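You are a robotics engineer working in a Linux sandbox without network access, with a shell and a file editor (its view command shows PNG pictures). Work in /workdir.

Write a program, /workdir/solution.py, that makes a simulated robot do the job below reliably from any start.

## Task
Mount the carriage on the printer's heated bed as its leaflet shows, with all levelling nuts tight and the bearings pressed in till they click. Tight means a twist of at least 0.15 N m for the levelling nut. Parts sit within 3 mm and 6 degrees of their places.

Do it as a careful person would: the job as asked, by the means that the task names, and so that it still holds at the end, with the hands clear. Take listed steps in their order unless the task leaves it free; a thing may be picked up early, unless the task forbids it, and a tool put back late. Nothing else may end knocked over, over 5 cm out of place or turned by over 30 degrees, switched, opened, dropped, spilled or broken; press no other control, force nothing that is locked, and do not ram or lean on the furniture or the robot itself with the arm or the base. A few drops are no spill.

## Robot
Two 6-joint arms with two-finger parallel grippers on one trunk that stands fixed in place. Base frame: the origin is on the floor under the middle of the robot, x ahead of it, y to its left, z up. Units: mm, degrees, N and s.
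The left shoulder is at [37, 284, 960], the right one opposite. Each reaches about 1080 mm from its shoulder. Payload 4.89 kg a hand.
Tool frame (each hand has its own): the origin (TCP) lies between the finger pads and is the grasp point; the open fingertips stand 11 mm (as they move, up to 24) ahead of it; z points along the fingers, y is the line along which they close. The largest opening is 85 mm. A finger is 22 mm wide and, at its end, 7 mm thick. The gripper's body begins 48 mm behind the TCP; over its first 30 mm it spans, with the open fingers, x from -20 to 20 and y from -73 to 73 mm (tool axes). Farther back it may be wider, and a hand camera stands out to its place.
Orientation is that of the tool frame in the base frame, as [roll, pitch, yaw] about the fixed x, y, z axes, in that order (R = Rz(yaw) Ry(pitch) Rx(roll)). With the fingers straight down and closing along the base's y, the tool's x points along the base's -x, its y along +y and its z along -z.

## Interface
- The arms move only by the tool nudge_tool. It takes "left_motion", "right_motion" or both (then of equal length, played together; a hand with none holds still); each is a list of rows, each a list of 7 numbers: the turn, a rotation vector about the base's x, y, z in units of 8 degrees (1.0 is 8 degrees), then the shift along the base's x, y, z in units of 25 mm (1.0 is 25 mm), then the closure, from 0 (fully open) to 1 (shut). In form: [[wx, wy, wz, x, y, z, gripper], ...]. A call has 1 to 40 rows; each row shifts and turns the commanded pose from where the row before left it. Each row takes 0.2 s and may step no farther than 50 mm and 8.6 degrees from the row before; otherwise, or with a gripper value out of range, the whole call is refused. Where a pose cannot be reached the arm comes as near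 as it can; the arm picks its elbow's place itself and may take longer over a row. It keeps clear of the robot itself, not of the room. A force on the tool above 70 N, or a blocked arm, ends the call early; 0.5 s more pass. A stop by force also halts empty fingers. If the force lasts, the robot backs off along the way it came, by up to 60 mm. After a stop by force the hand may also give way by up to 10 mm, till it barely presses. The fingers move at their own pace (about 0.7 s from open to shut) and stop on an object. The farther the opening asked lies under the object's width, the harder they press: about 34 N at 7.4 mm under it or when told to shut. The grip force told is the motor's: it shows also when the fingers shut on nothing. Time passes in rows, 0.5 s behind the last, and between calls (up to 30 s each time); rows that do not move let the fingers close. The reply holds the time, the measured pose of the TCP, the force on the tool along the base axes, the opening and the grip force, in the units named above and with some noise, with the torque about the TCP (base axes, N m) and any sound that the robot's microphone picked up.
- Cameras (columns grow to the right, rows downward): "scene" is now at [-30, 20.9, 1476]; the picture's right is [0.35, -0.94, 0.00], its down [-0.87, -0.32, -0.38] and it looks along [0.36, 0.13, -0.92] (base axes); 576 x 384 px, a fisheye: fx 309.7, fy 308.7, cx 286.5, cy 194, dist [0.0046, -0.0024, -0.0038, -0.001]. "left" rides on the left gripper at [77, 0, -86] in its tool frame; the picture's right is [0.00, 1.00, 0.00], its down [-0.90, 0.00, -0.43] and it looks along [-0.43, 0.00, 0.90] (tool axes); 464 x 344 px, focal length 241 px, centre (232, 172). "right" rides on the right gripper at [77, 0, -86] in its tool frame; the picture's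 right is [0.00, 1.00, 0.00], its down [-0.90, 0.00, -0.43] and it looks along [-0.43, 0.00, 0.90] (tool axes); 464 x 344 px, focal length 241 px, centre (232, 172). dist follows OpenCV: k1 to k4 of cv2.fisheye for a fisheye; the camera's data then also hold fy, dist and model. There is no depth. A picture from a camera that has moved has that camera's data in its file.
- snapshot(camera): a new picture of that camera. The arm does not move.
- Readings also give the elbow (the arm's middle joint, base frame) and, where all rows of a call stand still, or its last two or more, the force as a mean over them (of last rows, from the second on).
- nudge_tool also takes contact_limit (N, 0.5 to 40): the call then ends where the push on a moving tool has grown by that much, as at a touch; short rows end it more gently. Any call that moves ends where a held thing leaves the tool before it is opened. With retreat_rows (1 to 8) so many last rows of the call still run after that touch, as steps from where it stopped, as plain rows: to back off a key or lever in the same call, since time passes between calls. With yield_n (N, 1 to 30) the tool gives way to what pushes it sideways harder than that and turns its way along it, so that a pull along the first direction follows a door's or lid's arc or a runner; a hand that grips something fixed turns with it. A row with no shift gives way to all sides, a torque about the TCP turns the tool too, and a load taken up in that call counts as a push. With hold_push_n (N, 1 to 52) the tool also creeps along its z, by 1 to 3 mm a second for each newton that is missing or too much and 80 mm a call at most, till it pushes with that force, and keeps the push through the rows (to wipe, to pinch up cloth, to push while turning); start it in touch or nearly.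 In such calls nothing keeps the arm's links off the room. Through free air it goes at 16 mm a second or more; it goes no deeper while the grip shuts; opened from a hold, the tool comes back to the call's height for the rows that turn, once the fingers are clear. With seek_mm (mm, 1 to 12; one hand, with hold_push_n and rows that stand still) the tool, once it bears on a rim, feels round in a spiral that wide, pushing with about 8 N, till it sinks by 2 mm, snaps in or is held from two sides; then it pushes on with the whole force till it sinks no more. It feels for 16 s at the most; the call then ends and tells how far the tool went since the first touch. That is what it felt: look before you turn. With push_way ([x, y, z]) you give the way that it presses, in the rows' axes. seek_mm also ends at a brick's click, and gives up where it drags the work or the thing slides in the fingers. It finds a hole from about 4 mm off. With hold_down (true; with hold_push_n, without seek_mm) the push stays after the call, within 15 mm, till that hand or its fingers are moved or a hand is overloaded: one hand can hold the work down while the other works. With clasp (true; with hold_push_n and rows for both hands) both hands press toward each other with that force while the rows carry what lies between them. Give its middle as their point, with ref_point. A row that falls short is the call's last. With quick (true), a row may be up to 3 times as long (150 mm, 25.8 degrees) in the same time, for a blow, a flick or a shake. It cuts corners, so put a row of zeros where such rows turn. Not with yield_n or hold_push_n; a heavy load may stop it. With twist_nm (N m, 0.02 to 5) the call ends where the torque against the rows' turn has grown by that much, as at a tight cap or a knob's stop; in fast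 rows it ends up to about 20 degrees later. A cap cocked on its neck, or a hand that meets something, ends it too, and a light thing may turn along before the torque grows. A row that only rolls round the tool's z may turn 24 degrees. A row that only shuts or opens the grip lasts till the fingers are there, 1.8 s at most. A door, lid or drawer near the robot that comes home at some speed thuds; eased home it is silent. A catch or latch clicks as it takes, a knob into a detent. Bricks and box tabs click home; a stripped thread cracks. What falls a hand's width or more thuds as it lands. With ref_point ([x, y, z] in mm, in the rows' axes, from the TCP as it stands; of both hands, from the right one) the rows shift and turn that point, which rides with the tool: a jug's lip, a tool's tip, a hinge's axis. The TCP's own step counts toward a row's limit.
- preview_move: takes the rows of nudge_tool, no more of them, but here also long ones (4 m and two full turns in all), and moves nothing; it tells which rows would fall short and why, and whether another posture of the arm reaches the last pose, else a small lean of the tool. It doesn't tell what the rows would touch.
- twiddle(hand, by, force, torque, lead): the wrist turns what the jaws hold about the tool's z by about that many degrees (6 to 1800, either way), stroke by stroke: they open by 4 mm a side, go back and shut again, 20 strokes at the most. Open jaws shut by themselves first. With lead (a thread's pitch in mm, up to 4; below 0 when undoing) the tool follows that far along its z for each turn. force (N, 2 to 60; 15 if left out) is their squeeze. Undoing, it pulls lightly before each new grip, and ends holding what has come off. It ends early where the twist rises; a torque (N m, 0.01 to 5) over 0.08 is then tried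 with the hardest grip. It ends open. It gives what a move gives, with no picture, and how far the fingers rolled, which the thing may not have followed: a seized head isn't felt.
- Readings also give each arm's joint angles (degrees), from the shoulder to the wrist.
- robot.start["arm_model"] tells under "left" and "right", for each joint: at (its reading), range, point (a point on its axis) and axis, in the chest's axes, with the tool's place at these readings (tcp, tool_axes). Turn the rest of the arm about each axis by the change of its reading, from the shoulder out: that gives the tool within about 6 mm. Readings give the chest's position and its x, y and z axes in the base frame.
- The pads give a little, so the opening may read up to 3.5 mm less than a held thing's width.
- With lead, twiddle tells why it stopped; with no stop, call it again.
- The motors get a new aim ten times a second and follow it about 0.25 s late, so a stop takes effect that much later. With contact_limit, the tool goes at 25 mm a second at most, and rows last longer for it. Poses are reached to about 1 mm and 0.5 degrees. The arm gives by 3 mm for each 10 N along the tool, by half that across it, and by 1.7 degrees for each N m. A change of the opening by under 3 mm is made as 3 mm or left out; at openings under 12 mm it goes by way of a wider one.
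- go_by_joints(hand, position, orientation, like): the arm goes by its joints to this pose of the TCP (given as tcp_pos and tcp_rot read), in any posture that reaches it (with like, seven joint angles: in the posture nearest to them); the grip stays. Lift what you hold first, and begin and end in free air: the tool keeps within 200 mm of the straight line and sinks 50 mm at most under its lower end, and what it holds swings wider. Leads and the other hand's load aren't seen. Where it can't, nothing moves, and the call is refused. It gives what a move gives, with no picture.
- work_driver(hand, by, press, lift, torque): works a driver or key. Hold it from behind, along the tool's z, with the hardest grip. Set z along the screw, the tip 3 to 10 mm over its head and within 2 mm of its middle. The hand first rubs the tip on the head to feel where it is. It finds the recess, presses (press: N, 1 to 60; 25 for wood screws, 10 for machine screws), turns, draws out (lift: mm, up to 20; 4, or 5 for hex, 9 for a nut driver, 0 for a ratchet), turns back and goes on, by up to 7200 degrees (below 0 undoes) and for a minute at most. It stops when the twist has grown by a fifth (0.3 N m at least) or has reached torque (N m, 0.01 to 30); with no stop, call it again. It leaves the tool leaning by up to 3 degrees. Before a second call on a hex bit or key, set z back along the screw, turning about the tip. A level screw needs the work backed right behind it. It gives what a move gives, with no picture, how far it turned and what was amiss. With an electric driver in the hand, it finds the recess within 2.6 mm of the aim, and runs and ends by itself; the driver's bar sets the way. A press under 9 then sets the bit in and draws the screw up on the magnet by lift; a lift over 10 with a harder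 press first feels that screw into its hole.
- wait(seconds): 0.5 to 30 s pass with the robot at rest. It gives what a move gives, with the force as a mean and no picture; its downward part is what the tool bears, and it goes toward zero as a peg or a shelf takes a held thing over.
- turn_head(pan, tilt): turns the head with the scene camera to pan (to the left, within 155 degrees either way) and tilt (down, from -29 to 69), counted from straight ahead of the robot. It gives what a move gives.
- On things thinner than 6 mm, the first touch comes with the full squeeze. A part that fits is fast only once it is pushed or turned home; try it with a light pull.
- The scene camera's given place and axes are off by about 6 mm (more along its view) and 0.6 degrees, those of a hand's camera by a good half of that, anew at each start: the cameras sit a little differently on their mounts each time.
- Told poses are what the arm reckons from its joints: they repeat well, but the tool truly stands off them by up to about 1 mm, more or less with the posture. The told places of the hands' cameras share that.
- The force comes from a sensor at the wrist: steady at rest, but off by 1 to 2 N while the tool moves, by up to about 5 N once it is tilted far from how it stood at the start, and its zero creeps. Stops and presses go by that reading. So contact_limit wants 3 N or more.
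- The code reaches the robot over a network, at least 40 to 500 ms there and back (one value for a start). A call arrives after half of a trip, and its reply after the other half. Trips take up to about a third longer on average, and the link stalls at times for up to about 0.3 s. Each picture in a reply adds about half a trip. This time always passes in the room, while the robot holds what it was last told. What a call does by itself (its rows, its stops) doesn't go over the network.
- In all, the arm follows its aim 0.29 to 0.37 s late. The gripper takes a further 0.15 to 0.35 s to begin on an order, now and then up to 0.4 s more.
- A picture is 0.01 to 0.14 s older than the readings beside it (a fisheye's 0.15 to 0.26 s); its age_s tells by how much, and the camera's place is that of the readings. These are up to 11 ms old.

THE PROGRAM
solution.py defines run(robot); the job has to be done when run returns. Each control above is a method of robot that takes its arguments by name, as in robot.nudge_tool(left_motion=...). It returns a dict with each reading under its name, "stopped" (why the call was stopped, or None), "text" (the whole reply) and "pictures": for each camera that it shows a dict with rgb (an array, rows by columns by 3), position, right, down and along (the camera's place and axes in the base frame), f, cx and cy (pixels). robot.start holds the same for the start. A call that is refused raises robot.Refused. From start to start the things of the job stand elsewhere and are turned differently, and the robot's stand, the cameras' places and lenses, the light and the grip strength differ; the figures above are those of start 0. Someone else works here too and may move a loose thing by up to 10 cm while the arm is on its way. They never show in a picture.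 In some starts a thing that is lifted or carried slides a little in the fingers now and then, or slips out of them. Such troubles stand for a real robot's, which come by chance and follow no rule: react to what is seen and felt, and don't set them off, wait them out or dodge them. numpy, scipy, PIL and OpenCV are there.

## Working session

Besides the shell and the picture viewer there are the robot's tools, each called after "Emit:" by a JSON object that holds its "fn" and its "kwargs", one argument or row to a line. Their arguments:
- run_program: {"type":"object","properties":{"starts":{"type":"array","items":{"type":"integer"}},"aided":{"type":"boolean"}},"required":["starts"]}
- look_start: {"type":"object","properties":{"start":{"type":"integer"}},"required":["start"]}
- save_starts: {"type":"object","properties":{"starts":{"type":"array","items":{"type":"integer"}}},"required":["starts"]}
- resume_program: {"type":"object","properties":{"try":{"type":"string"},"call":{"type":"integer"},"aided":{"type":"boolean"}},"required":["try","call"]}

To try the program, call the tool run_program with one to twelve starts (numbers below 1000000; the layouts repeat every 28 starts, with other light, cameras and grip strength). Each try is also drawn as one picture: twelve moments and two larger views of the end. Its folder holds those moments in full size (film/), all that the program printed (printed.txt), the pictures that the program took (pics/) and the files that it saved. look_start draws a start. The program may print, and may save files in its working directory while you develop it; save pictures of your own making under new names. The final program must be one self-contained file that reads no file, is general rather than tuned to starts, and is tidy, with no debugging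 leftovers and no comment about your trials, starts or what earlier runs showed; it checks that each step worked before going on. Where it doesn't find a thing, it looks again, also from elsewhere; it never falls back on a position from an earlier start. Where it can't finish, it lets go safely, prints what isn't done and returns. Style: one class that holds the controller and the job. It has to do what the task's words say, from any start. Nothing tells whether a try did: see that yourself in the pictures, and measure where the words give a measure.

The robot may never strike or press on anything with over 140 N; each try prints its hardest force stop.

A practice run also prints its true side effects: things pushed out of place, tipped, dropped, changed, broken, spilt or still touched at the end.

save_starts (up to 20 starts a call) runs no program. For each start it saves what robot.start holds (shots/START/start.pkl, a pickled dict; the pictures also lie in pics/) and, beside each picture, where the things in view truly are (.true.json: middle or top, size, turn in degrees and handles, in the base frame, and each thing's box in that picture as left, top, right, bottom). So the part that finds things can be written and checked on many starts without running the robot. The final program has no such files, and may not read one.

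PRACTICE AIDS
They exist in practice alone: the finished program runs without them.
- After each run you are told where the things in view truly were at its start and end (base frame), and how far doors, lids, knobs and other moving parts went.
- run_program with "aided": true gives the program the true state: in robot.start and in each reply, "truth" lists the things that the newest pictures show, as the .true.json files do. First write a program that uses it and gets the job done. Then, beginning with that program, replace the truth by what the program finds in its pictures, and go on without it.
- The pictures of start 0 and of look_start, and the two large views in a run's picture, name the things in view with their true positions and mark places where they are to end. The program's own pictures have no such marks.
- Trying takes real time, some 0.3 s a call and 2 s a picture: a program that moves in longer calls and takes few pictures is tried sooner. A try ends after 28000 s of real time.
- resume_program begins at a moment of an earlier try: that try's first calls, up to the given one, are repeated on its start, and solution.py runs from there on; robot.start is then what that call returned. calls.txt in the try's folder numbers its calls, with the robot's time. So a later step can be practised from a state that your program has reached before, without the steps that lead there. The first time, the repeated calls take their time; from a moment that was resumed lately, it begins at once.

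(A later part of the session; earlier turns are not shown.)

```bash
cd /workdir && ls && cat src/a_head.py src/b_motion.py
```

```text
build.py
cal.pkl
data.py
dev.py
geo.py
lib.py
m1.txt
m2.txt
mock.py
pics
prog.py
reach.py
res.pkl
runs
sh.py
sheet.py
shots
solution.py
src
start0
summ.py
t1.py
t10.py
t11.py
t12.py
t2.py
t3.py
t4.py
t5.py
t6.py
t7.py
t8.py
t9.py
v.png
v1.png
v2.png
v3.png
vt.py
"""Mounts the carriage on a printer's heated bed: spacers, carriage, levelling nuts, bearings."""
from itertools import product
from types import SimpleNamespace

import cv2
import numpy as np
from scipy.spatial.transform import Rotation

# Lengths are in mm, angles in degrees, poses are 4 x 4 matrices in the base frame.
HANDS = ("left", "right")
SIDE = {"left": 1, "right": -1}
UP = np.array([0.0, 0.0, 1.0])
DOWN = np.diag([-1.0, 1.0, -1.0, 1.0])
FULL_OPENING = 85.0
STRETCH = 808.0
SPIN = 166.0
BENCH_HEIGHT = 740.0
TRAVEL_HEIGHT = 100.0
TOO_COSTLY = 1000.0

# The bed's origin is the middle of its top face, the carriage's the middle of its plate's top face.
CORNERS = np.array([(1, 1, 0), (-1, 1, 0), (-1, -1, 0), (1, -1, 0)], float)
BED_HALF = np.array([100.0, 90.0, 0.0])
BED_THICKNESS = 5.0
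BED_RIM = 1.6
SCREWS = CORNERS * (80, 65, 0)
CLIPS = CORNERS * (27, 32, 0)
PLATE_HALF = np.array([91.0, 76.0, 0.0])
PLATE_ON_BED = 22.0
SEAL_RADIUS = 5.8
TIGHT = 0.18
TIGHT_AIM = 0.23

# The parts in the leaflet's order. A small part's origin is the middle of the cylinder that it shows.
#   lying: the origin's height at rest; places: where it belongs on the bed; width: what the fingers hold;
#   tips: the fingertips' height from the origin; entry: how far above its place it may first meet something;
#   slack: how far above its place it may stop when it goes on rightly; boxes: what it hides in a picture.
KINDS = {
    "spacer": SimpleNamespace(
        radius=8.0, length=18.0, channel="red", lying=9.0, places=SCREWS + 9 * UP, width=16.0, tips=-5.0,
        entry=34.0, slack=2.0, boxes=[((-9, -9, -9), (9, 9, 10))]),
    "carriage": SimpleNamespace(
        lying=16.0, places=[PLATE_ON_BED * UP], width=14.0, tips=3.0, entry=17.0, slack=2.5,
        boxes=[((67, -78, -5), (93, 78, 1)), ((-93, -78, -5), (-67, 78, 1)), ((-69, -46, -5), (69, 46, 1)),
               ((-44, -44, 0), (44, 44, 18))]),
    "nut": SimpleNamespace(
        radius=16.6, length=10.0, channel="blue", lying=9.0, places=SCREWS + (PLATE_ON_BED + 9) * UP, width=34.0,
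        tips=-4.5, entry=12.0, slack=7.5, boxes=[((-18, -18, -9), (18, 18, 10))]),
    "bearing": SimpleNamespace(
        radius=7.5, length=24.0, channel="steel", lying=7.5, places=CLIPS + (PLATE_ON_BED + 7.2) * UP, width=24.0,
        tips=-2.5, entry=12.0, slack=1.8, boxes=[((-8, -13, -8), (8, 13, 8))]),
}

# The map of the bench: a grid in the base frame.
CELL = 2.0
GRID = np.stack(np.meshgrid(np.arange(150, 1300, CELL), np.arange(-700, 700, CELL), indexing="ij"), -1)


def pose(position=(0, 0, 0), yaw=0.0, lean=(0, 0)):
    """A pose turned by yaw about the vertical and then leant by a level rotation vector."""
    matrix = np.eye(4)
    turn = Rotation.from_rotvec([*lean, 0], degrees=True) * Rotation.from_euler("z", yaw, degrees=True)
    matrix[:3, :3] = turn.as_matrix()
    matrix[:3, 3] = position
    return matrix


def split(matrix):
    """The position, yaw and lean from which pose() makes this matrix."""
    axis = np.cross(UP, matrix[:3, 2])
    lean = axis / max(np.linalg.norm(axis), 1e-9) * np.degrees(np.arccos(np.clip(matrix[2, 2], -1, 1)))
    level = pose(lean=-lean[:2]) @ matrix
    return matrix[:3, 3].copy(), np.degrees(np.arctan2(level[1, 0], level[0, 0])), lean[:2]


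def carry(matrix, points):
    return np.asarray(points, float) @ matrix[:3, :3].T + matrix[:3, 3]


def shifted(matrix, shift):
    """A copy of a pose, moved along the base's axes."""
    matrix = matrix.copy()
    matrix[..., :3, 3] += shift
    return matrix


def wrap(angle, period=360.0):
    return (angle + period / 2) % period - period / 2


def gap(a, b):
    """The level distance between points."""
    return np.linalg.norm(np.asarray(a)[..., :2] - np.asarray(b)[..., :2], axis=-1)


def box(low, high):
    return np.array(list(product(*zip(low, high))), float)


def polygon_edge(corners, step=5.0):
    """Samples of a level polygon's edge as pairs of points, with the brighter side on their left."""
    samples = []
    for a, b in zip(corners, np.roll(corners, -1, 0)):
        length = np.linalg.norm(b - a)
        way = (b - a) / length
        samples += [(a + t * way, a + (t + 0.1) * way) for t in np.linspace(3, length - 3, int(length / step))]
    return np.array(samples, float)


def circle_edge(centre, radius, count=16):
    angles = np.linspace(0, 2 * np.pi, count, endpoint=False)[:, None] + [0, 0.01]
    return centre + radius * np.stack([np.cos(angles), np.sin(angles), 0 * angles], -1)


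def cylinder_edge(centre, axis, radius, length, eye, arc=12, side=6):
    """Samples of a cylinder's silhouette as seen from the eye, with the cylinder on their left."""
    along = (eye - centre) @ axis
    axis = axis if along >= 0 else -axis
    near = eye - centre - abs(along) * axis
    distance = max(np.linalg.norm(near), 1e-6)
    near /= distance
    limb = np.arccos(min(radius / distance, 1.0))
    far_cap = abs(along) > length / 2
    ticks = (np.arange(arc) + 0.5)[:, None] / arc + [0, 0.002]
    steps = (np.arange(side) + 0.5)[:, None] / side + [0, 0.002]
    pieces = [(limb * (2 * ticks - 1), 0 * ticks - 0.5), (0 * steps + limb, steps - 0.5),
              (limb + ticks * (2 * np.pi - 2 * limb if far_cap else -2 * limb), 0 * ticks + 0.5),
              (0 * steps - limb, 0.5 - steps)]
    angle, height = (np.concatenate(column)[..., None] for column in zip(*pieces))
    return centre + radius * (np.cos(angle) * near + np.sin(angle) * np.cross(axis, near)) + length * height * axis


def flat(points):
    return np.array([(x, y, 0) for x, y in points], float)


BED_EDGE = polygon_edge((CORNERS * BED_HALF)[::-1])
HALF_PLATE = [(69, -44), (69, -76), (91, -76), (91, 76), (69, 76), (69, 44)]
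PLATE_EDGE = np.concatenate(
    [polygon_edge(np.concatenate([flat(HALF_PLATE), -flat(HALF_PLATE)]))]
    + [polygon_edge(sign * flat([(15, -20), (15, 20), (69, 20), (69, -20)])) for sign in (1, -1)]
    + [circle_edge(screw, 3.0, 10)[:, ::-1] for screw in SCREWS])


def fingertip(opening):
    """How far the fingertips stand ahead of the TCP."""
    return np.sqrt(57.15 ** 2 - (opening / 2 - 5.4) ** 2) - 32.5


def hand_outline(opening):
    """Points on the outside of the fingers, the gripper and its camera, in the tool frame."""
    half, tip = opening / 2, fingertip(opening)
    quarter = [(11, half, tip), (11, half + 7, tip), (0, half + 3, tip), (12, half + 16, tip - 25),
               (15, half + 32, -32), (20, 70, -65), (45, 45, -120), (55, 55, -240)]
    return np.concatenate([(np.array(quarter)[:, None] * (CORNERS + UP)).reshape(-1, 3),
                           box((57, -20, -110), (97, 20, -70))])


def grips(kind):
    """The ways to hold a thing: the tool's pose in its frame, the width held, a cost, and if it can be fitted so."""
    shape = KINDS[kind]
    yaws = {"carriage": (0, 180), "bearing": (0, 180, 75, 90, 105, 255, 270, 285)}.get(kind, range(0, 360, 15))
    found = []
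    for yaw, lean in product(yaws, range(-35, 36, 5)):
        across = kind == "bearing" and yaw % 180 > 0
        width = 2 * shape.radius if across else shape.width
        final = kind == "carriage" or not (lean or across)
        tips = shape.tips if final else -5.0
        # A leaning hand takes the thing near the lower corner of its pads.
        aside = 11 * lean / 50
        slope = np.radians(abs(lean))
        depth = fingertip(width) + (tips + (11 - abs(aside)) * np.sin(slope)) / np.cos(slope)
        tool = pose(yaw=yaw) @ pose(lean=(0, lean)) @ DOWN @ pose((aside, 0, -depth))
        found.append((tool, width, abs(lean) / 2 + across * (4 + abs(wrap(yaw, 90)) / 2), final))
    return SimpleNamespace(**dict(zip(("tool", "width", "cost", "final"), map(np.array, zip(*found)))))


GRIPS = {kind: grips(kind) for kind in KINDS}


    """Drives the two arms, finds the things with the hand cameras and follows the leaflet."""

    def __init__(self, robot):
        self.robot = robot
        self.reading = robot.start
        self.opening = {hand: FULL_OPENING for hand in HANDS}
        self.told_mount = {hand: np.linalg.inv(self.tool(hand)) @ self.told_camera(robot.start["pictures"][hand])
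                           for hand in HANDS}
        self.mount = dict(self.told_mount)
        self.calibrated = False
        self.table = BENCH_HEIGHT
        self.bed = self.bench = self.bench_colour = self.held = None
        self.clutter = np.zeros(GRID.shape[:2])
        self.parts = []
        self.misses = []
        self.empty = {kind: list(range(len(shape.places))) for kind, shape in KINDS.items()}
        self.unchecked_nuts = []

    # ------------------------------------------------------------------ the arms' readings and reach

    def tool(self, hand):
        matrix = pose(self.reading[f"{hand}_tcp_pos"])
        matrix[:3, :3] = Rotation.from_euler("xyz", self.reading[f"{hand}_tcp_rot"], degrees=True).as_matrix()
        return matrix

    def height(self, hand):
        return self.reading[f"{hand}_tcp_pos"][2]

    def width(self, hand):
        return self.reading[f"{hand}_grip_width"]

    def twist(self, hand):
        return self.reading[f"{hand}_wrist_torque"][2]

    @staticmethod
    def posture(hand, tools):
        """How far the arm stretches for these poses, and how far its last joint is spun from the middle."""
        x, y, z, position = np.moveaxis(tools[..., :3, :], -1, 0)
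        wrist = position - 242 * z - (60, 420 * SIDE[hand], 960)
        radius = np.maximum(np.linalg.norm(wrist[..., :2], axis=-1), 135)
        heading = np.arctan2(wrist[..., 1], wrist[..., 0]) + SIDE[hand] * np.arcsin(134 / radius)
        across = np.stack([-np.sin(heading), np.cos(heading), 0 * heading], -1)
        link = np.cross(z, across)
        link /= np.linalg.norm(link, axis=-1, keepdims=True)
        stretch = np.linalg.norm(np.cross(wrist - 100 * link, across), axis=-1)
        return stretch, np.degrees(np.arctan2(-(y * link).sum(-1), -(x * link).sum(-1)))

    def strain(self, hand, tools):
        """What these poses cost the arm."""
        stretch, spin = self.posture(hand, tools)
        beyond = (stretch > STRETCH) | (abs(spin) > SPIN)
        return TOO_COSTLY * beyond + np.maximum(stretch - STRETCH + 12, 0) / 3 + abs(spin) / 40

    def within_reach(self, hand, tool):
        """The pose, drawn toward the arm's foot as far as need be."""
        inward = np.array([60, 420 * SIDE[hand], tool[2, 3]]) - tool[:3, 3]
        while self.posture(hand, tool)[0] > STRETCH:
            tool = shifted(tool, inward / 400)
        return tool

    def upright(self, hand, position, spin=0.0):
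        """A pose with the fingers straight down, at or near the position."""
        tool = self.within_reach(hand, pose(position) @ DOWN)
        return pose(tool[:3, 3], spin - self.posture(hand, tool)[1]) @ DOWN

    # ------------------------------------------------------------------ moving

    def row(self, hand, turn=(0, 0, 0), shift=(0, 0, 0)):
        numbers = [*np.divide(turn, 8), *np.divide(shift, 25), 1 - self.opening[hand] / FULL_OPENING]
        return np.round(numbers, 5).tolist()

    def play(self, rows, **options):
        """Plays the hands' rows; tells whether a touch or twist that the options ask for ended them."""
        for first in range(0, min(map(len, rows.values())), 40):
            motions = {f"{hand}_motion": motion[first:first + 40] for hand, motion in rows.items()}
            self.reading = self.robot.nudge_tool(**motions, **options)
            stopped = self.reading["stopped"]
            if stopped and (not options or "left the tool" in stopped):
                raise RuntimeError(stopped)
            if stopped:
                return True
        return False

    def path(self, hand, start, goal, pace=42.0, least=1):
        """Poses, a row apart, from one pose to another, turning the way round that the wrist allows."""
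        first, last = (np.hstack(split(tool @ DOWN)) for tool in (start, goal))
        spin = self.posture(hand, goal)[1] - self.posture(hand, start)[1]
        last[3] = first[3] + spin + wrap(last[3] - first[3] - spin)
        change = last - first
        count = int(np.ceil(max(least, np.linalg.norm(change[:3]) / pace, np.linalg.norm(change[3:]) / 8)))
        return np.array([pose(step[:3], step[3], step[4:]) @ DOWN for step in np.linspace(first, last, count + 1)])

    def rows(self, hand, poses):
        return [self.row(hand, Rotation.from_matrix(b[:3, :3] @ a[:3, :3].T).as_rotvec(degrees=True), (b - a)[:3, 3])
                for a, b in zip(poses, poses[1:])]

    def move(self, hand, goal, **options):
        self.play({hand: self.rows(hand, self.path(hand, self.tool(hand), goal, **options))})

    def move_together(self, goals, pace=42.0):
        count = max(len(self.path(hand, self.tool(hand), goal, pace)) - 1 for hand, goal in goals.items())
        self.play({hand: self.rows(hand, self.path(hand, self.tool(hand), goal, np.inf, count))
                   for hand, goal in goals.items()})

    def raised(self, hand, tool, height=TRAVEL_HEIGHT):
        return self.within_reach(hand, shifted(tool, UP * max(self.table + height - tool[2, 3], 0)))

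    def rise(self, hand):
        if self.height(hand) < self.table + TRAVEL_HEIGHT - 10:
            self.move(hand, self.raised(hand, self.tool(hand)), pace=20)

    def cross(self, hand, goal):
        """Goes to a pose at the travelling height or above, by the lowest way that passes all tall things."""
        self.rise(hand)
        start, ways = self.tool(hand), []
        for height in (0, 140, 180, 230):
            stops = [start, self.raised(hand, start, height), self.raised(hand, goal, height), goal]
            legs = [self.path(hand, a, b)[1:] for a, b in zip(stops, stops[1:]) if not np.allclose(a, b)]
            poses = np.concatenate([[start], *legs])
            ways.append((self.clash(poses, self.opening[hand], self.clutter).max() + height / 100, poses))
        self.play({hand: self.rows(hand, min(ways, key=lambda way: way[0])[1])})
        if np.linalg.norm(self.tool(hand)[:3, 3] - goal[:3, 3]) > 8:
            raise RuntimeError(f"the {hand} hand fell short of its goal")

    def park(self, hand):
        home = pose((380, 400 * SIDE[hand], self.table + 300)) @ DOWN
        if gap(self.tool(hand)[:3, 3], home[:3, 3]) > 20:
            self.cross(hand, home)

    def travel(self, hand, goal):
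        """Goes to over the goal, with the other hand out of the way."""
        self.park(HANDS[hand == "left"])
        self.cross(hand, self.raised(hand, goal))

    def settle(self, hand, goal, tolerance, arm=20.0):
        """Corrects the pose till points this far from the tool's axis are that near their level places."""
        points = CORNERS * arm / np.sqrt(2)
        for attempt in range(10):
            self.move(hand, shifted(goal, UP * 3 * (attempt % 2)), pace=20, least=2)
            if gap(carry(self.tool(hand), points), carry(goal, points)).max() < tolerance * (1 + attempt / 12):
                return

    def feel(self, hand, height, way=UP, pace=2.0, force=4.0):
        """Comes down against `way` till a touch, to that height at the most; tells whether it touched."""
        shift = way * (height - self.height(hand)) / way[2]
        count = int(np.linalg.norm(shift) / pace) + 1
        return self.play({hand: [self.row(hand, shift=shift / count)] * count}, contact_limit=force)

    def set_fingers(self, opening, *hands):
        self.opening.update(dict.fromkeys(hands, opening))
        self.play({hand: [self.row(hand)] * 2 for hand in hands})
```

```bash
cd /workdir && cat src/c_vision.py
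```

```text
    # ------------------------------------------------------------------ pictures

    def look(self, hand):
        self.reading = self.robot.wait(seconds=0.5)
        picture = self.robot.snapshot(camera=hand)["pictures"][hand]
        return self.make_view(hand, picture, self.tool(hand), self.width(hand))

    def make_view(self, hand, picture, tool, opening):
        """A picture with its colour channels, the tool's pose and a mask of what the fingers hide."""
        rgb = cv2.GaussianBlur(picture["rgb"].astype(np.float32), (0, 0), 0.6)
        red, green, blue = cv2.split(rgb)
        view = SimpleNamespace(
            hand=hand, tool=tool, f=picture["f"], centre=np.array([picture["cx"], picture["cy"]]), rgb=rgb,
            grey=rgb.mean(2), red=red - green, blue=blue - red, steel=80 * np.log(rgb.min(2) + 10),
            clear=np.ones(rgb.shape[:2], np.uint8))
        half, tip = opening / 2, fingertip(opening)
        for sign in (1, -1):
            for low, high in (((-13, half - 2, -25), (13, half + 10, tip + 2)),
                              ((-15, half + 4, -60), (15, half + 20, tip - 24)),
                              ((-20, half - 6, -60), (18, half + 36, tip - 46))):
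                self.hide(view, carry(view.tool, box(low, high) * (1, sign, 1)))
        self.hide(view, carry(view.tool, box((-22, -60, -70), (20, 60, -50))))
        return view

    @staticmethod
    def told_camera(picture):
        camera = pose(picture["position"])
        axes = np.array([picture["right"], picture["down"], picture["along"]], float).T
        camera[:3, :3] = Rotation.from_matrix(axes).as_matrix()
        return camera

    def camera(self, view):
        return view.tool @ self.mount[view.hand]

    def project(self, view, points):
        local = carry(np.linalg.inv(self.camera(view)), points)
        return view.centre + view.f * local[..., :2] / np.maximum(local[..., 2:], 1.0)

    def cast(self, view, pixel, height):
        """Where the ray through a pixel meets a level plane."""
        camera = self.camera(view)
        ray = camera[:3, :3] @ [*((pixel - view.centre) / view.f), 1.0]
        return camera[:3, 3] + ray * (height - camera[2, 3]) / min(ray[2], -0.05)

    def hide(self, view, points):
        hull = cv2.convexHull(np.round(self.project(view, points)).astype(np.int32))
        cv2.fillConvexPoly(view.clear, hull, 0)

    def without(self, view, things):
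        """A copy of a view with these things, pairs of a kind and a pose, masked."""
        view = SimpleNamespace(**{**vars(view), "clear": view.clear.copy()})
        for kind, thing in things:
            for low, high in KINDS[kind].boxes:
                self.hide(view, carry(thing, box(low, high)))
        return view

    @staticmethod
    def sample(image, pixels, outside=0.0):
        grid = pixels.astype(np.float32).reshape(len(pixels), -1, 2)
        values = cv2.remap(image, grid, None, cv2.INTER_LINEAR, borderValue=(outside,) * 3)
        return values.reshape(pixels.shape[:-1] + image.shape[2:])

    def from_above(self, views, feature, height):
        """A feature of the pictures laid onto the map, and where the map is seen at all."""
        points = np.dstack([GRID, np.full(GRID.shape[:2], height)])
        total, weights = 0.0, 0.0
        for view in views:
            pixels = self.project(view, points)
            distance = np.linalg.norm(points - self.camera(view)[:3, 3], axis=2)
            weight = self.sample(view.clear, pixels) * (300 / distance) ** 4 * (distance < 900)
            total = total + weight * self.sample(feature(view).astype(np.float32), pixels)
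            weights = weights + weight
        return (total / np.maximum(weights, 1e-9)).astype(np.float32), weights > 0

    # ------------------------------------------------------------------ fitting outlines to edges

    def trace(self, view, samples):
        """An outline's pixels, and its normals toward the brighter side."""
        pixels = self.project(view, samples)
        way = pixels[:, 1] - pixels[:, 0]
        return pixels[:, 0], way[:, ::-1] * (1, -1) / np.maximum(np.linalg.norm(way, axis=1, keepdims=True), 1e-9)

    def find_edges(self, view, samples, channel, reach, masked):
        """For each sample of an outline: its normal in the picture, the edge's place on it, its weight."""
        pixels, normal = self.trace(view, samples)
        offsets = np.arange(-reach - 1, reach + 1.1, 0.5)
        line = pixels[:, None] + offsets[:, None] * normal[:, None]
        clear = view.clear if masked else np.ones_like(view.clear)
        seen = self.sample(clear, line[:, [0, len(offsets) // 2, -1]]).all(1)
        profile = self.sample(getattr(view, channel), line)
        slope = profile[:, 2:] - profile[:, :-2]
        best = 1 + np.argmax(slope[:, 1:-1] * (1 - 0.4 * (offsets[2:-2] / reach) ** 2), 1)
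        before, peak, after = (slope[np.arange(len(best)), best + k] for k in (-1, 0, 1))
        shift = offsets[best + 1] + np.clip(0.25 * (after - before) / np.maximum(2 * peak - before - after, 1e-6), -0.5, 0.5)
        weight = seen * np.clip((peak - 3) / 6, 0, 1)
        return normal, (normal * pixels).sum(1) + shift, weight, seen

    def fit(self, views, outline, spread, channel="grey", reaches=(8, 4, 2, 2), masked=True):
        """Finds the numbers, near zero by `spread`, at which outline(numbers, view) lies on edges.

        Returns them with the share of the visible samples that lie on an edge and the count of those.
        """
        spread = np.array(spread, float)
        numbers = np.zeros(len(spread))
        for reach in reaches:
            found = [self.find_edges(view, outline(numbers, view), channel, reach, masked) for view in views]
            normal, place, weight, seen = (np.concatenate(column) for column in zip(*found))

            def miss(values):
                pixels = [self.project(view, outline(values, view)[:, 0]) for view in views]
                return (normal * np.concatenate(pixels)).sum(1) - place

            residual = miss(numbers)
            slopes = np.stack([(miss(numbers + step) - residual) / 0.01 for step in 0.01 * np.eye(len(spread))], 1)
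            change = np.zeros(len(spread))
            for scale in np.geomspace(reach, reach / 4, 6):
                trust = weight / (1 + ((residual + slopes @ change) / scale) ** 2) ** 2
                change = -np.linalg.solve((slopes.T * trust) @ slopes + np.diag(spread ** -2),
                                          (slopes.T * trust) @ residual + numbers / spread ** 2)
            numbers = numbers + change
        hits = ((abs(residual + slopes @ change) < 1.0) * weight).sum()
        return numbers, hits / max(seen.sum(), 1), hits

    def fit_pose(self, views, edge, guess, spread, **options):
        """Fits a thing's pose; `spread` is for x, y, z, yaw and the two leans, with 0 for what is known."""
        position, yaw, lean = split(guess)
        free = np.flatnonzero(spread)

        def moved(numbers):
            change = np.zeros(6)
            change[free] = numbers
            return pose(position + change[:3], yaw + change[3], lean + change[4:])

        numbers, share, hits = self.fit(views, lambda numbers, view: edge(moved(numbers), view),
                                        np.array(spread)[free], **options)
        return moved(numbers), share, hits

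    def bed_edge(self, bed, view, rim=BED_RIM):
        eye = self.camera(view)[:3, 3]
        screws = [cylinder_edge(middle, UP, 2.1, 28.0, eye, arc=0, side=6) for middle in carry(bed, SCREWS + 16 * UP)]
        return np.concatenate([carry(bed, BED_EDGE * (1 - rim / (BED_HALF + UP))), *screws])

    @staticmethod
    def plate_edge(carriage, view):
        return carry(carriage, PLATE_EDGE)

    def part_edge(self, kind):
        """A part's silhouette; a bearing's with the dark seal at the end that faces the camera."""
        shape = KINDS[kind]

        def edge(part, view):
            eye = self.camera(view)[:3, 3]
            axis = part[:3, 1 if kind == "bearing" else 2]
            outline = cylinder_edge(part[:3, 3], axis, shape.radius, shape.length, eye)
            if kind != "bearing":
                return outline
            end = 1 if (eye - part[:3, 3]) @ axis > 0 else -1
            seal = circle_edge(UP * shape.length / 2, SEAL_RADIUS, 24)[:, ::-1]
            return np.concatenate([outline[:18], outline[30:], carry(part @ pose(lean=(-90 * end, 0)), seal)])

        return edge

    # ------------------------------------------------------------------ finding the bed and the carriage

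    @staticmethod
    def match(layers, size):
        """The best places of a symmetric pattern on the map; layers are pairs of a map and a stencil."""
        local = np.stack(np.mgrid[-size:size + 1:2 * CELL, -size:size + 1:2 * CELL], -1)
        maps = [cv2.GaussianBlur(layer, (0, 0), 1.0)[::2, ::2] for layer, _ in layers]
        found = []
        for yaw in range(0, 180, 4):
            x, y = abs(local @ pose(yaw=yaw)[:2, :2]).transpose(2, 0, 1)
            score = sum(cv2.filter2D(layer, -1, stencil(x, y).astype(np.float32), borderType=cv2.BORDER_CONSTANT)
                        for layer, (_, stencil) in zip(maps, layers))
            i, j = np.unravel_index(score.argmax(), score.shape)
            found.append((score[i, j], GRID[2 * i, 2 * j], yaw))
        best = []
        for _, place, yaw in sorted(found, key=lambda entry: -entry[0]):
            if all(gap(place, other) > 30 or abs(wrap(yaw - turn, 180)) > 20 for other, turn in best):
                best.append((place, yaw))
        return best[:4]

    @staticmethod
    def contrast(inside, outside):
        return inside / inside.sum() - (outside & ~inside) / (outside & ~inside).sum()

    @staticmethod
    def shade(view):
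        """Brightness against the picture's usual one, with coloured things left out."""
        plain = view.rgb.max(2) < 1.5 * view.rgb.min(2) + 5
        usual = np.median(view.grey[plain & (view.clear > 0)])
        return np.clip(np.log((view.grey + 1) / usual), -0.6, 0.6) * plain

    def search_bed(self, views):
        height = self.table + BED_THICKNESS
        shade, _ = self.from_above(views, self.shade, height)
        places = self.match([(-shade, lambda x, y: self.contrast((x < 100) & (y < 90), (x < 120) & (y < 110)))], 164)
        fits = [self.fit_pose([view], self.bed_edge, pose([*place, height], yaw), (20, 20, 10, 5, 0, 0))
                for place, yaw in places for view in views]
        fits = [found for found in fits if found[1] > 0.65 and found[2] > 70]
        return max(fits, key=lambda found: found[1] * found[2])[0] if fits else None

    def search_carriage(self, views, height):
        def green(view):
            return view.rgb[..., 1] > 1.25 * view.rgb[..., [0, 2]].max(2) + 4

        def plate(x, y):
            inside = (x < 91) & (y < 76) & ((x > 69) | ((y < 44) & ((y > 20) | (x < 15))))
            return self.contrast(inside, (x < 103) & (y < 88))

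        def clips(x, y):
            return 2 * self.contrast((x > 12) & (x < 42) & (y > 20) & (y < 44) | (x < 14) & (y < 7), (x < 70) & (y < 70))

        layers = [(self.from_above(views, self.shade, height)[0], plate), (self.from_above(views, green, height + 4)[0], clips)]
        fits = [self.fit_pose([view], self.plate_edge, pose([*place, height], yaw), (20, 20, 5, 5, 2, 2))
                for place, yaw in self.match(layers, 140) for view in views]
        fits = [found for found in fits if found[1] > 0.55 and found[2] > 90]
        return max(fits, key=lambda found: found[1] * found[2])[0] if fits else None

    def fit_camera(self, hand, views):
        """Corrects a camera's place on its hand from views of the bed at different turns of the wrist."""
        position, yaw, _ = split(self.bed)

        def outline(numbers, view):
            correction = pose(numbers[:3])
            correction[:3, :3] = Rotation.from_rotvec(numbers[3:6], degrees=True).as_matrix()
            self.mount[hand] = self.told_mount[hand] @ correction
            self.bed = pose(position + [*numbers[6:8], 0], yaw + numbers[8])
            return self.bed_edge(self.bed, view, BED_RIM + numbers[9])

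        numbers, share, _ = self.fit(views, outline, (4, 4, 4, 0.5, 0.5, 0.5, 20, 20, 5, 0.3), reaches=(12, 8, 4, 2, 2))
        outline(numbers, views[0])
        return share
```

```bash
cd /workdir && cat src/d_parts.py; cat dev.py build.py
```

```text
    # ------------------------------------------------------------------ the map of the bench

    @staticmethod
    def disc(radius):
        size = 2 * int(round(radius / CELL)) + 1
        return cv2.getStructuringElement(cv2.MORPH_ELLIPSE, (size, size))

    @staticmethod
    def cell(points):
        index = np.round((np.asarray(points)[..., :2] - GRID[0, 0]) / CELL).astype(int)
        return tuple(np.moveaxis(np.clip(index, 0, np.array(GRID.shape[:2]) - 1), -1, 0))

    @staticmethod
    def footprint(thing, half, margin=0.0):
        return (abs((GRID - thing[:2, 3]) @ thing[:2, :2]) < np.add(half[:2], margin)).all(2)

    @staticmethod
    def depth_in(region):
        return cv2.distanceTransform(region.astype(np.uint8), cv2.DIST_L2, 5) * CELL

    def bench_colours(self, views):
        """Each camera's colour of the bench, taken from all round the bed."""
        ring = carry(self.bed, polygon_edge(CORNERS * (BED_HALF + 22))[:, :1] - BED_THICKNESS * UP)
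        colours = {hand: [] for hand in HANDS}
        for view in views:
            pixels = self.project(view, ring)
            colours[view.hand].append(self.sample(view.rgb, pixels)[self.sample(view.clear, pixels) > 0])
        return {hand: np.median(np.concatenate(seen), 0) for hand, seen in colours.items()}

    def bare(self, view):
        """The pixels that show bare bench: smooth, and of its colour."""
        ratio = np.log((cv2.GaussianBlur(view.rgb, (0, 0), 1.0) + 4) / (self.bench_colour[view.hand] + 4))
        light = ratio.mean(2)
        slope = np.hypot(*np.gradient(cv2.GaussianBlur(light, (0, 0), 1.0)))
        return (ratio.max(2) - ratio.min(2) < 0.14) & (light > -0.6) & (light < 0.45) & (slope < 0.035)

    @staticmethod
    def tape(view):
        red, green, blue = cv2.split(view.rgb)
        return (green > 1.6 * blue + 5) & (red > green) & (red < 1.45 * green)

    def round_the_bed(self, region):
        """What of a region is of one piece with the bed's place."""
        ground = (self.footprint(self.bed, BED_HALF, 14) | region).astype(np.uint8)
        _, labels = cv2.connectedComponents(cv2.erode(ground, self.disc(6)))
        return cv2.dilate((labels == labels[self.cell(self.bed[:3, 3])]).astype(np.uint8), self.disc(6)) > 0

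    def map_clutter(self, level):
        """Maps how high the things may stand that are not the job's: narrow ones count as flat."""
        low = np.zeros_like(self.bench)
        for part in self.parts:
            if part.kind == "carriage":
                low |= self.footprint(part.pose, PLATE_HALF, 20) & ~self.bench
            elif not part.doubt:
                self.bench |= gap(GRID, part.pose[:3, 3]) < KINDS[part.kind].width / 2 + 12
        before_bench = ~np.maximum.accumulate(level) & level.any(0)
        unknown = ~(self.bench | level | before_bench | low)
        depth = self.depth_in(unknown)
        tall = unknown & (self.depth_in(depth < 55) < 85)
        self.clutter = np.maximum(np.minimum(20 + 2 * depth, 270) * tall, 8 * unknown + 14 * low)

    def obstacles(self, but=None):
        """The heights over the bench of all that stands on it."""
        things = self.footprint(self.bed, BED_HALF) * (BED_THICKNESS if self.empty["carriage"] else 42.0)
        discs = [(screw, 8, 40) for screw in carry(self.bed, SCREWS)]
        for part in self.parts:
            if part is not but and part.kind == "carriage":
                things = np.maximum(things, self.footprint(part.pose, PLATE_HALF) * 30)
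            elif part is not but:
                discs.append((part.pose[:3, 3], KINDS[part.kind].width / 2 + 1, 18))
        for middle, radius, height in discs:
            things = np.maximum(things, (gap(GRID, middle) < radius) * height)
        return np.maximum(things, self.clutter).astype(np.float32)

    def clash(self, tools, opening, heights):
        """What it costs that the hand comes near or into things at these poses."""
        points = hand_outline(opening) @ np.swapaxes(tools[..., :3, :3], -1, -2) + tools[..., None, :3, 3]
        cost = 0.0
        for margin, weight in ((2, 1.0), (8, 0.2), (16, 0.05)):
            tops = cv2.dilate(heights.astype(np.float32), self.disc(margin))[self.cell(points)] + self.table
            cost = cost + weight * np.clip(tops - points[..., 2], 0, 25).sum(-1)
        return cost

    # ------------------------------------------------------------------ finding the small parts

    def fit_part(self, views, kind, guess, rise=0.0, reaches=(3, 2, 1.5)):
        spread = (10, 10, rise, 20 * (kind == "bearing"), 0, 0)
        return self.fit_pose(views, self.part_edge(kind), guess, spread, channel=KINDS[kind].channel, reaches=reaches)

    def search_part(self, view, kind, guess, reach):
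        """Slides a part's outline over the picture by up to `reach` pixels; gives its best pose and score."""
        shifts = np.stack(np.mgrid[-reach:reach + 1, -reach:reach + 1], -1).reshape(-1, 1, 2)
        found = []
        for turn in range(-90, 90, 6) if kind == "bearing" else [0]:
            part = guess @ pose(yaw=turn)
            pixels, normal = self.trace(view, self.part_edge(kind)(part, view))
            inner, outer = (self.sample(getattr(view, KINDS[kind].channel), pixels + shifts + sign * normal)
                            for sign in (1, -1))
            score = np.tanh((inner - outer) / 15).mean(1)
            part[:3, 3] = self.cast(view, self.project(view, part[:3, 3]) + shifts[score.argmax(), 0], part[2, 3])
            found.append((part, score.max()))
        return max(found, key=lambda entry: entry[1])

    def coloured_parts(self, views, kind):
        """Patches of a part's colour, size and outline, as poses with doubts; the nearest sightings first."""
        found = []
        for view in views:
            red, green, blue = cv2.split(view.rgb)
            orange = (red > 1.55 * green + 5) & (red > 1.8 * blue)
            mask = orange if kind == "spacer" else (blue > 1.55 * red + 5) & (blue > 1.2 * green)
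            mask = cv2.morphologyEx((mask & (view.clear > 0)).astype(np.uint8), cv2.MORPH_CLOSE, np.ones((3, 3)))
            _, _, stats, centres = cv2.connectedComponentsWithStats(mask)
            for area, centre in zip(stats[1:, cv2.CC_STAT_AREA], centres[1:]):
                guess = pose(self.cast(view, centre, self.table + KINDS[kind].lying))
                outline = self.project(view, self.part_edge(kind)(guess, view)[:, 0]).astype(np.float32)
                distance = np.linalg.norm(guess[:3, 3] - self.camera(view)[:3, 3])
                if distance < 700 and 0.45 < area / max(cv2.contourArea(outline), 1.0) < 1.6:
                    part, _, hits = self.fit_part([view], kind, guess, reaches=(4, 3, 2))
                    if hits > 0.7 * len(outline):
                        found.append((distance, part))
        return [(part, 0.0) for _, part in sorted(found, key=lambda entry: entry[0])]

    def steel_parts(self, views, bare):
        """Bars that are brighter than their four sides and than all round them, as poses with doubts."""
        def shine(view):
            return np.clip(np.log((view.rgb + 4) / (self.bench_colour[view.hand] + 4)).min(2), -0.7, 0.5)

        def mean(image, stencil):
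            return cv2.filter2D(image, -1, stencil.astype(np.float32) / stencil.sum())

        height = self.table + KINDS["bearing"].lying
        light, seen = self.from_above(views, shine, height)
        local = np.stack(np.mgrid[-32:33:CELL, -32:33:CELL], -1)
        yaws = np.arange(0, 180, 12)
        bars = []
        for yaw in yaws:
            x, y = (local @ pose(yaw=yaw)[:2, :2]).transpose(2, 0, 1)
            sides = [(abs(x - 10.5 * sign) < 2.2) & (abs(y) < 10) for sign in (1, -1)]
            sides += [(abs(y - 15 * sign) < 2.2) & (abs(x) < 6) for sign in (1, -1)]
            bars.append(mean(light, (abs(x) < 6.2) & (abs(y) < 11.2)) - np.max([mean(light, side) for side in sides], 0))
        bar = np.max(bars, 0) * cv2.erode(seen.astype(np.uint8), self.disc(16))
        radius = np.linalg.norm(local, axis=2)
        around = cv2.dilate(mean(light, radius < 4), ((radius > 19) & (radius < 25)).astype(np.uint8))
        alone = mean(light, radius < 6) - around
        rank = np.minimum(bar, 0.25) + 2 * np.minimum(alone, 0.1) + 0.3 * mean(bare, (radius > 20) & (radius < 31))
        peaks = np.argwhere((bar > 0.05) & (bar == cv2.dilate(bar, self.disc(16))) & (alone > 0) & (rank > 0.35))
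        found = [(pose([*GRID[i, j], height], yaws[np.argmax([layer[i, j] for layer in bars])]),
                  max(0.0, 1000 * (0.54 - rank[i, j]))) for i, j in peaks]
        return sorted(found, key=lambda entry: entry[1])

    def find_things(self, views):
        """Lists the parts that are still to be fitted, and maps the bench."""
        self.parts = []
        if self.empty["carriage"]:
            carriage = self.search_carriage(views, self.table + KINDS["carriage"].lying)
            if carriage is not None:
                self.parts.append(SimpleNamespace(kind="carriage", pose=carriage, doubt=0.0))
        self.bench_colour = self.bench_colours(views)
        bare, _ = self.from_above(views, self.bare, self.table)
        self.bench = self.round_the_bed(bare > 0.6)
        allowed = (self.depth_in(~self.bench) < 70) & ~self.footprint(self.bed, BED_HALF)
        for part in self.parts:
            allowed &= ~self.footprint(part.pose, PLATE_HALF)
        for kind in ("spacer", "nut", "bearing"):
            for place, doubt in self.steel_parts(views, bare) if kind == "bearing" else self.coloured_parts(views, kind):
                if allowed[self.cell(place[:3, 3])] and all(gap(place[:3, 3], p.pose[:3, 3]) > 15 for p in self.parts):
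                    self.parts.append(SimpleNamespace(kind=kind, pose=place, doubt=doubt))
        tape = self.depth_in(self.from_above(views, self.tape, self.table)[0] < 0.5) < 9
        self.map_clutter(self.round_the_bed((bare > 0.6) | tape))

import sys, time, pickle, traceback
np.set_printoptions(precision=1, suppress=True, linewidth=200)
NAMES = {'linear bearing': 'bearing', 'levelling nut': 'nut', 'silicone spacer': 'spacer', 'bed carriage': 'carriage', 'heated bed': 'bed'}
def P(m):
    p, y, l = split(m); return '%s y%.1f l%s' % (p, y, l)
class Dev(Job):
    def __init__(s, robot):
        super().__init__(robot); s.f = open('dev.txt', 'w'); s.T = []; s.V = []; s.t0 = time.time(); s.n = 0; s.seq = []
    def note(s, *a):
        print('%.0f' % s.reading['time'], *a, file=s.f, flush=True)
    def who(s, k=2):
        f = sys._getframe(k); out = []
        while f and len(out) < 3 and f.f_code.co_name != 'work':
            if f.f_code.co_name[0] != '<' and (not out or out[-1] != f.f_code.co_name): out.append(f.f_code.co_name)
            f = f.f_back
        return '<'.join(out)
    def true(s, kind, p):
        c = [t for t in s.T if NAMES.get(t['name']) == kind]
        if not c: return ''
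        t = min(c, key=lambda t: gap(t['centre'], p[:3, 3]))
        return 'TRUE d%s z%s y%s t%s' % (p[:2, 3] - t['centre'][:2], t['foot_top_z'], t['yaw'], t['tilt'])
    def play(s, rows, **o):
        try: return super().play(rows, **o)
        finally:
            r = s.reading
            for h in rows:
                s.note('  .', s.who(), h[0], len(rows[h]), o or '', r[h + '_tcp_pos'], r[h + '_tcp_rot'], 'w', r[h + '_grip_width'], 'F', r[h + '_force'], 'T', r[h + '_wrist_torque'],
                       (r['stopped'] or '')[:110], [x for x in r['text'].split('\n') if 'heard' in x] or '')
    def look(s, hand):
        s.reading = s.robot.wait(seconds=0.5)
        r = s.robot.snapshot(camera=hand); s.T = r.get('truth', []); pic = r['pictures'][hand]
        s.V.append(dict(tag=s.who(), hand=hand, tool=s.tool(hand), w=s.width(hand), f=pic['f'], cx=pic['cx'], cy=pic['cy'], truth=s.T, time=s.reading['time'],
                        mount=dict(s.mount), told=s.told_mount, table=s.table, bed=s.bed, held=s.held and dict(vars(s.held)), empty={k: list(v) for k, v in s.empty.items()},
                        parts=[dict(vars(p)) for p in s.parts]))
        s.note('LOOK', len(s.V) - 1, s.who())
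        return s.make_view(hand, pic, s.tool(hand), s.width(hand))
    def fit_pose(s, views, edge, guess, spread, **o):
        r = super().fit_pose(views, edge, guess, spread, **o); w = s.who()
        if 'search_' not in w and 'coloured' not in w: s.note('  fit', w, 'from', guess[:3, 3], 'to', P(r[0]), 'share %.2f hits %.0f' % r[1:])
        return r
    def search_part(s, view, kind, guess, reach):
        r = super().search_part(view, kind, guess, reach); s.note('  search', kind, P(r[0]), '%.2f' % r[1]); return r
    def inspect(s, hand, part, tool):
        super().inspect(hand, part, tool); s.note('INSPECTED', part.kind, P(part.pose), s.true(part.kind, part.pose))
    def locate_bed(s, view):
        super().locate_bed(view); s.note('BED', P(s.bed), s.true('bed', s.bed))
    def fit_camera(s, hand, views):
        r = super().fit_camera(hand, views); s.note('CAL', hand, '%.2f' % r, P(np.linalg.inv(s.told_mount[hand]) @ s.mount[hand]), 'table %.1f' % s.table, s.true('bed', s.bed)); return r
    def find_things(s, views):
        super().find_things(views); s.note('THINGS bed', P(s.bed), *['%s%s%s' % (p.kind[0], p.pose[:2, 3].round().astype(int), '?%.0f' % p.doubt if p.doubt else '') for p in s.parts])
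    def take(s, hand, part, final):
        c, n = s.best_grip(hand, part, final); t = part.pose @ GRIPS[part.kind].tool[n]
        s.seq.append('%s%s%s' % (hand[0].upper(), part.kind[0], '' if final else '~%d' % round(np.linalg.norm(split(t @ DOWN)[2]))))
        s.note('TAKE', s.seq[-1], P(part.pose), 'cost %.0f' % c); return super().take(hand, part, final)
    def settle(s, hand, goal, tolerance, arm=20.0):
        super().settle(hand, goal, tolerance, arm); s.note('SETTLED', goal[:3, 3], 'err', s.tool(hand)[:2, 3] - goal[:2, 3])
    def pull_bed(s, shift):
        s.seq.append('PULL%d,%d' % tuple(shift[:2])); s.note(s.seq[-1]); super().pull_bed(shift)
    def nip_up(s, hand, zero):
        r = super().nip_up(hand, zero); s.note('NIP %.2f zero %.2f' % (r, zero)); s.seq.append('%.2f' % r); return r
    def step(s):
        try: super().step()
        except RuntimeError as e:
            s.note('TROUBLE', e); s.seq.append('!'); s.n += 1
            print('t%.0f' % s.reading['time'], end=' ')
            if s.n > MOST: raise KeyError(str(e))
            raise
def run(robot):
    j = Dev(robot)
    try: j.work()
    except Exception: print(traceback.format_exc(limit=-3)[-600:])
    finally:
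        pickle.dump(j.V, open('views.pkl', 'wb')); print(*j.seq, 'sim %.0f real %.0f' % (j.reading['time'], time.time() - j.t0))
MOST = 2
import sys
s=open('src/a_head.py').read()+'class Job:\n'+''.join(open(f'src/{n}.py').read().rstrip('\n')+'\n\n' for n in('b_motion','c_vision','d_parts','e_job'))
s=s.rstrip('\n')+'\n'
if __name__=='__main__':
    if len(sys.argv)>1: s+='\n\n'+open(sys.argv[1]).read()
    open('solution.py','w').write(s); print(len(s.split('\n')),'lines')
```

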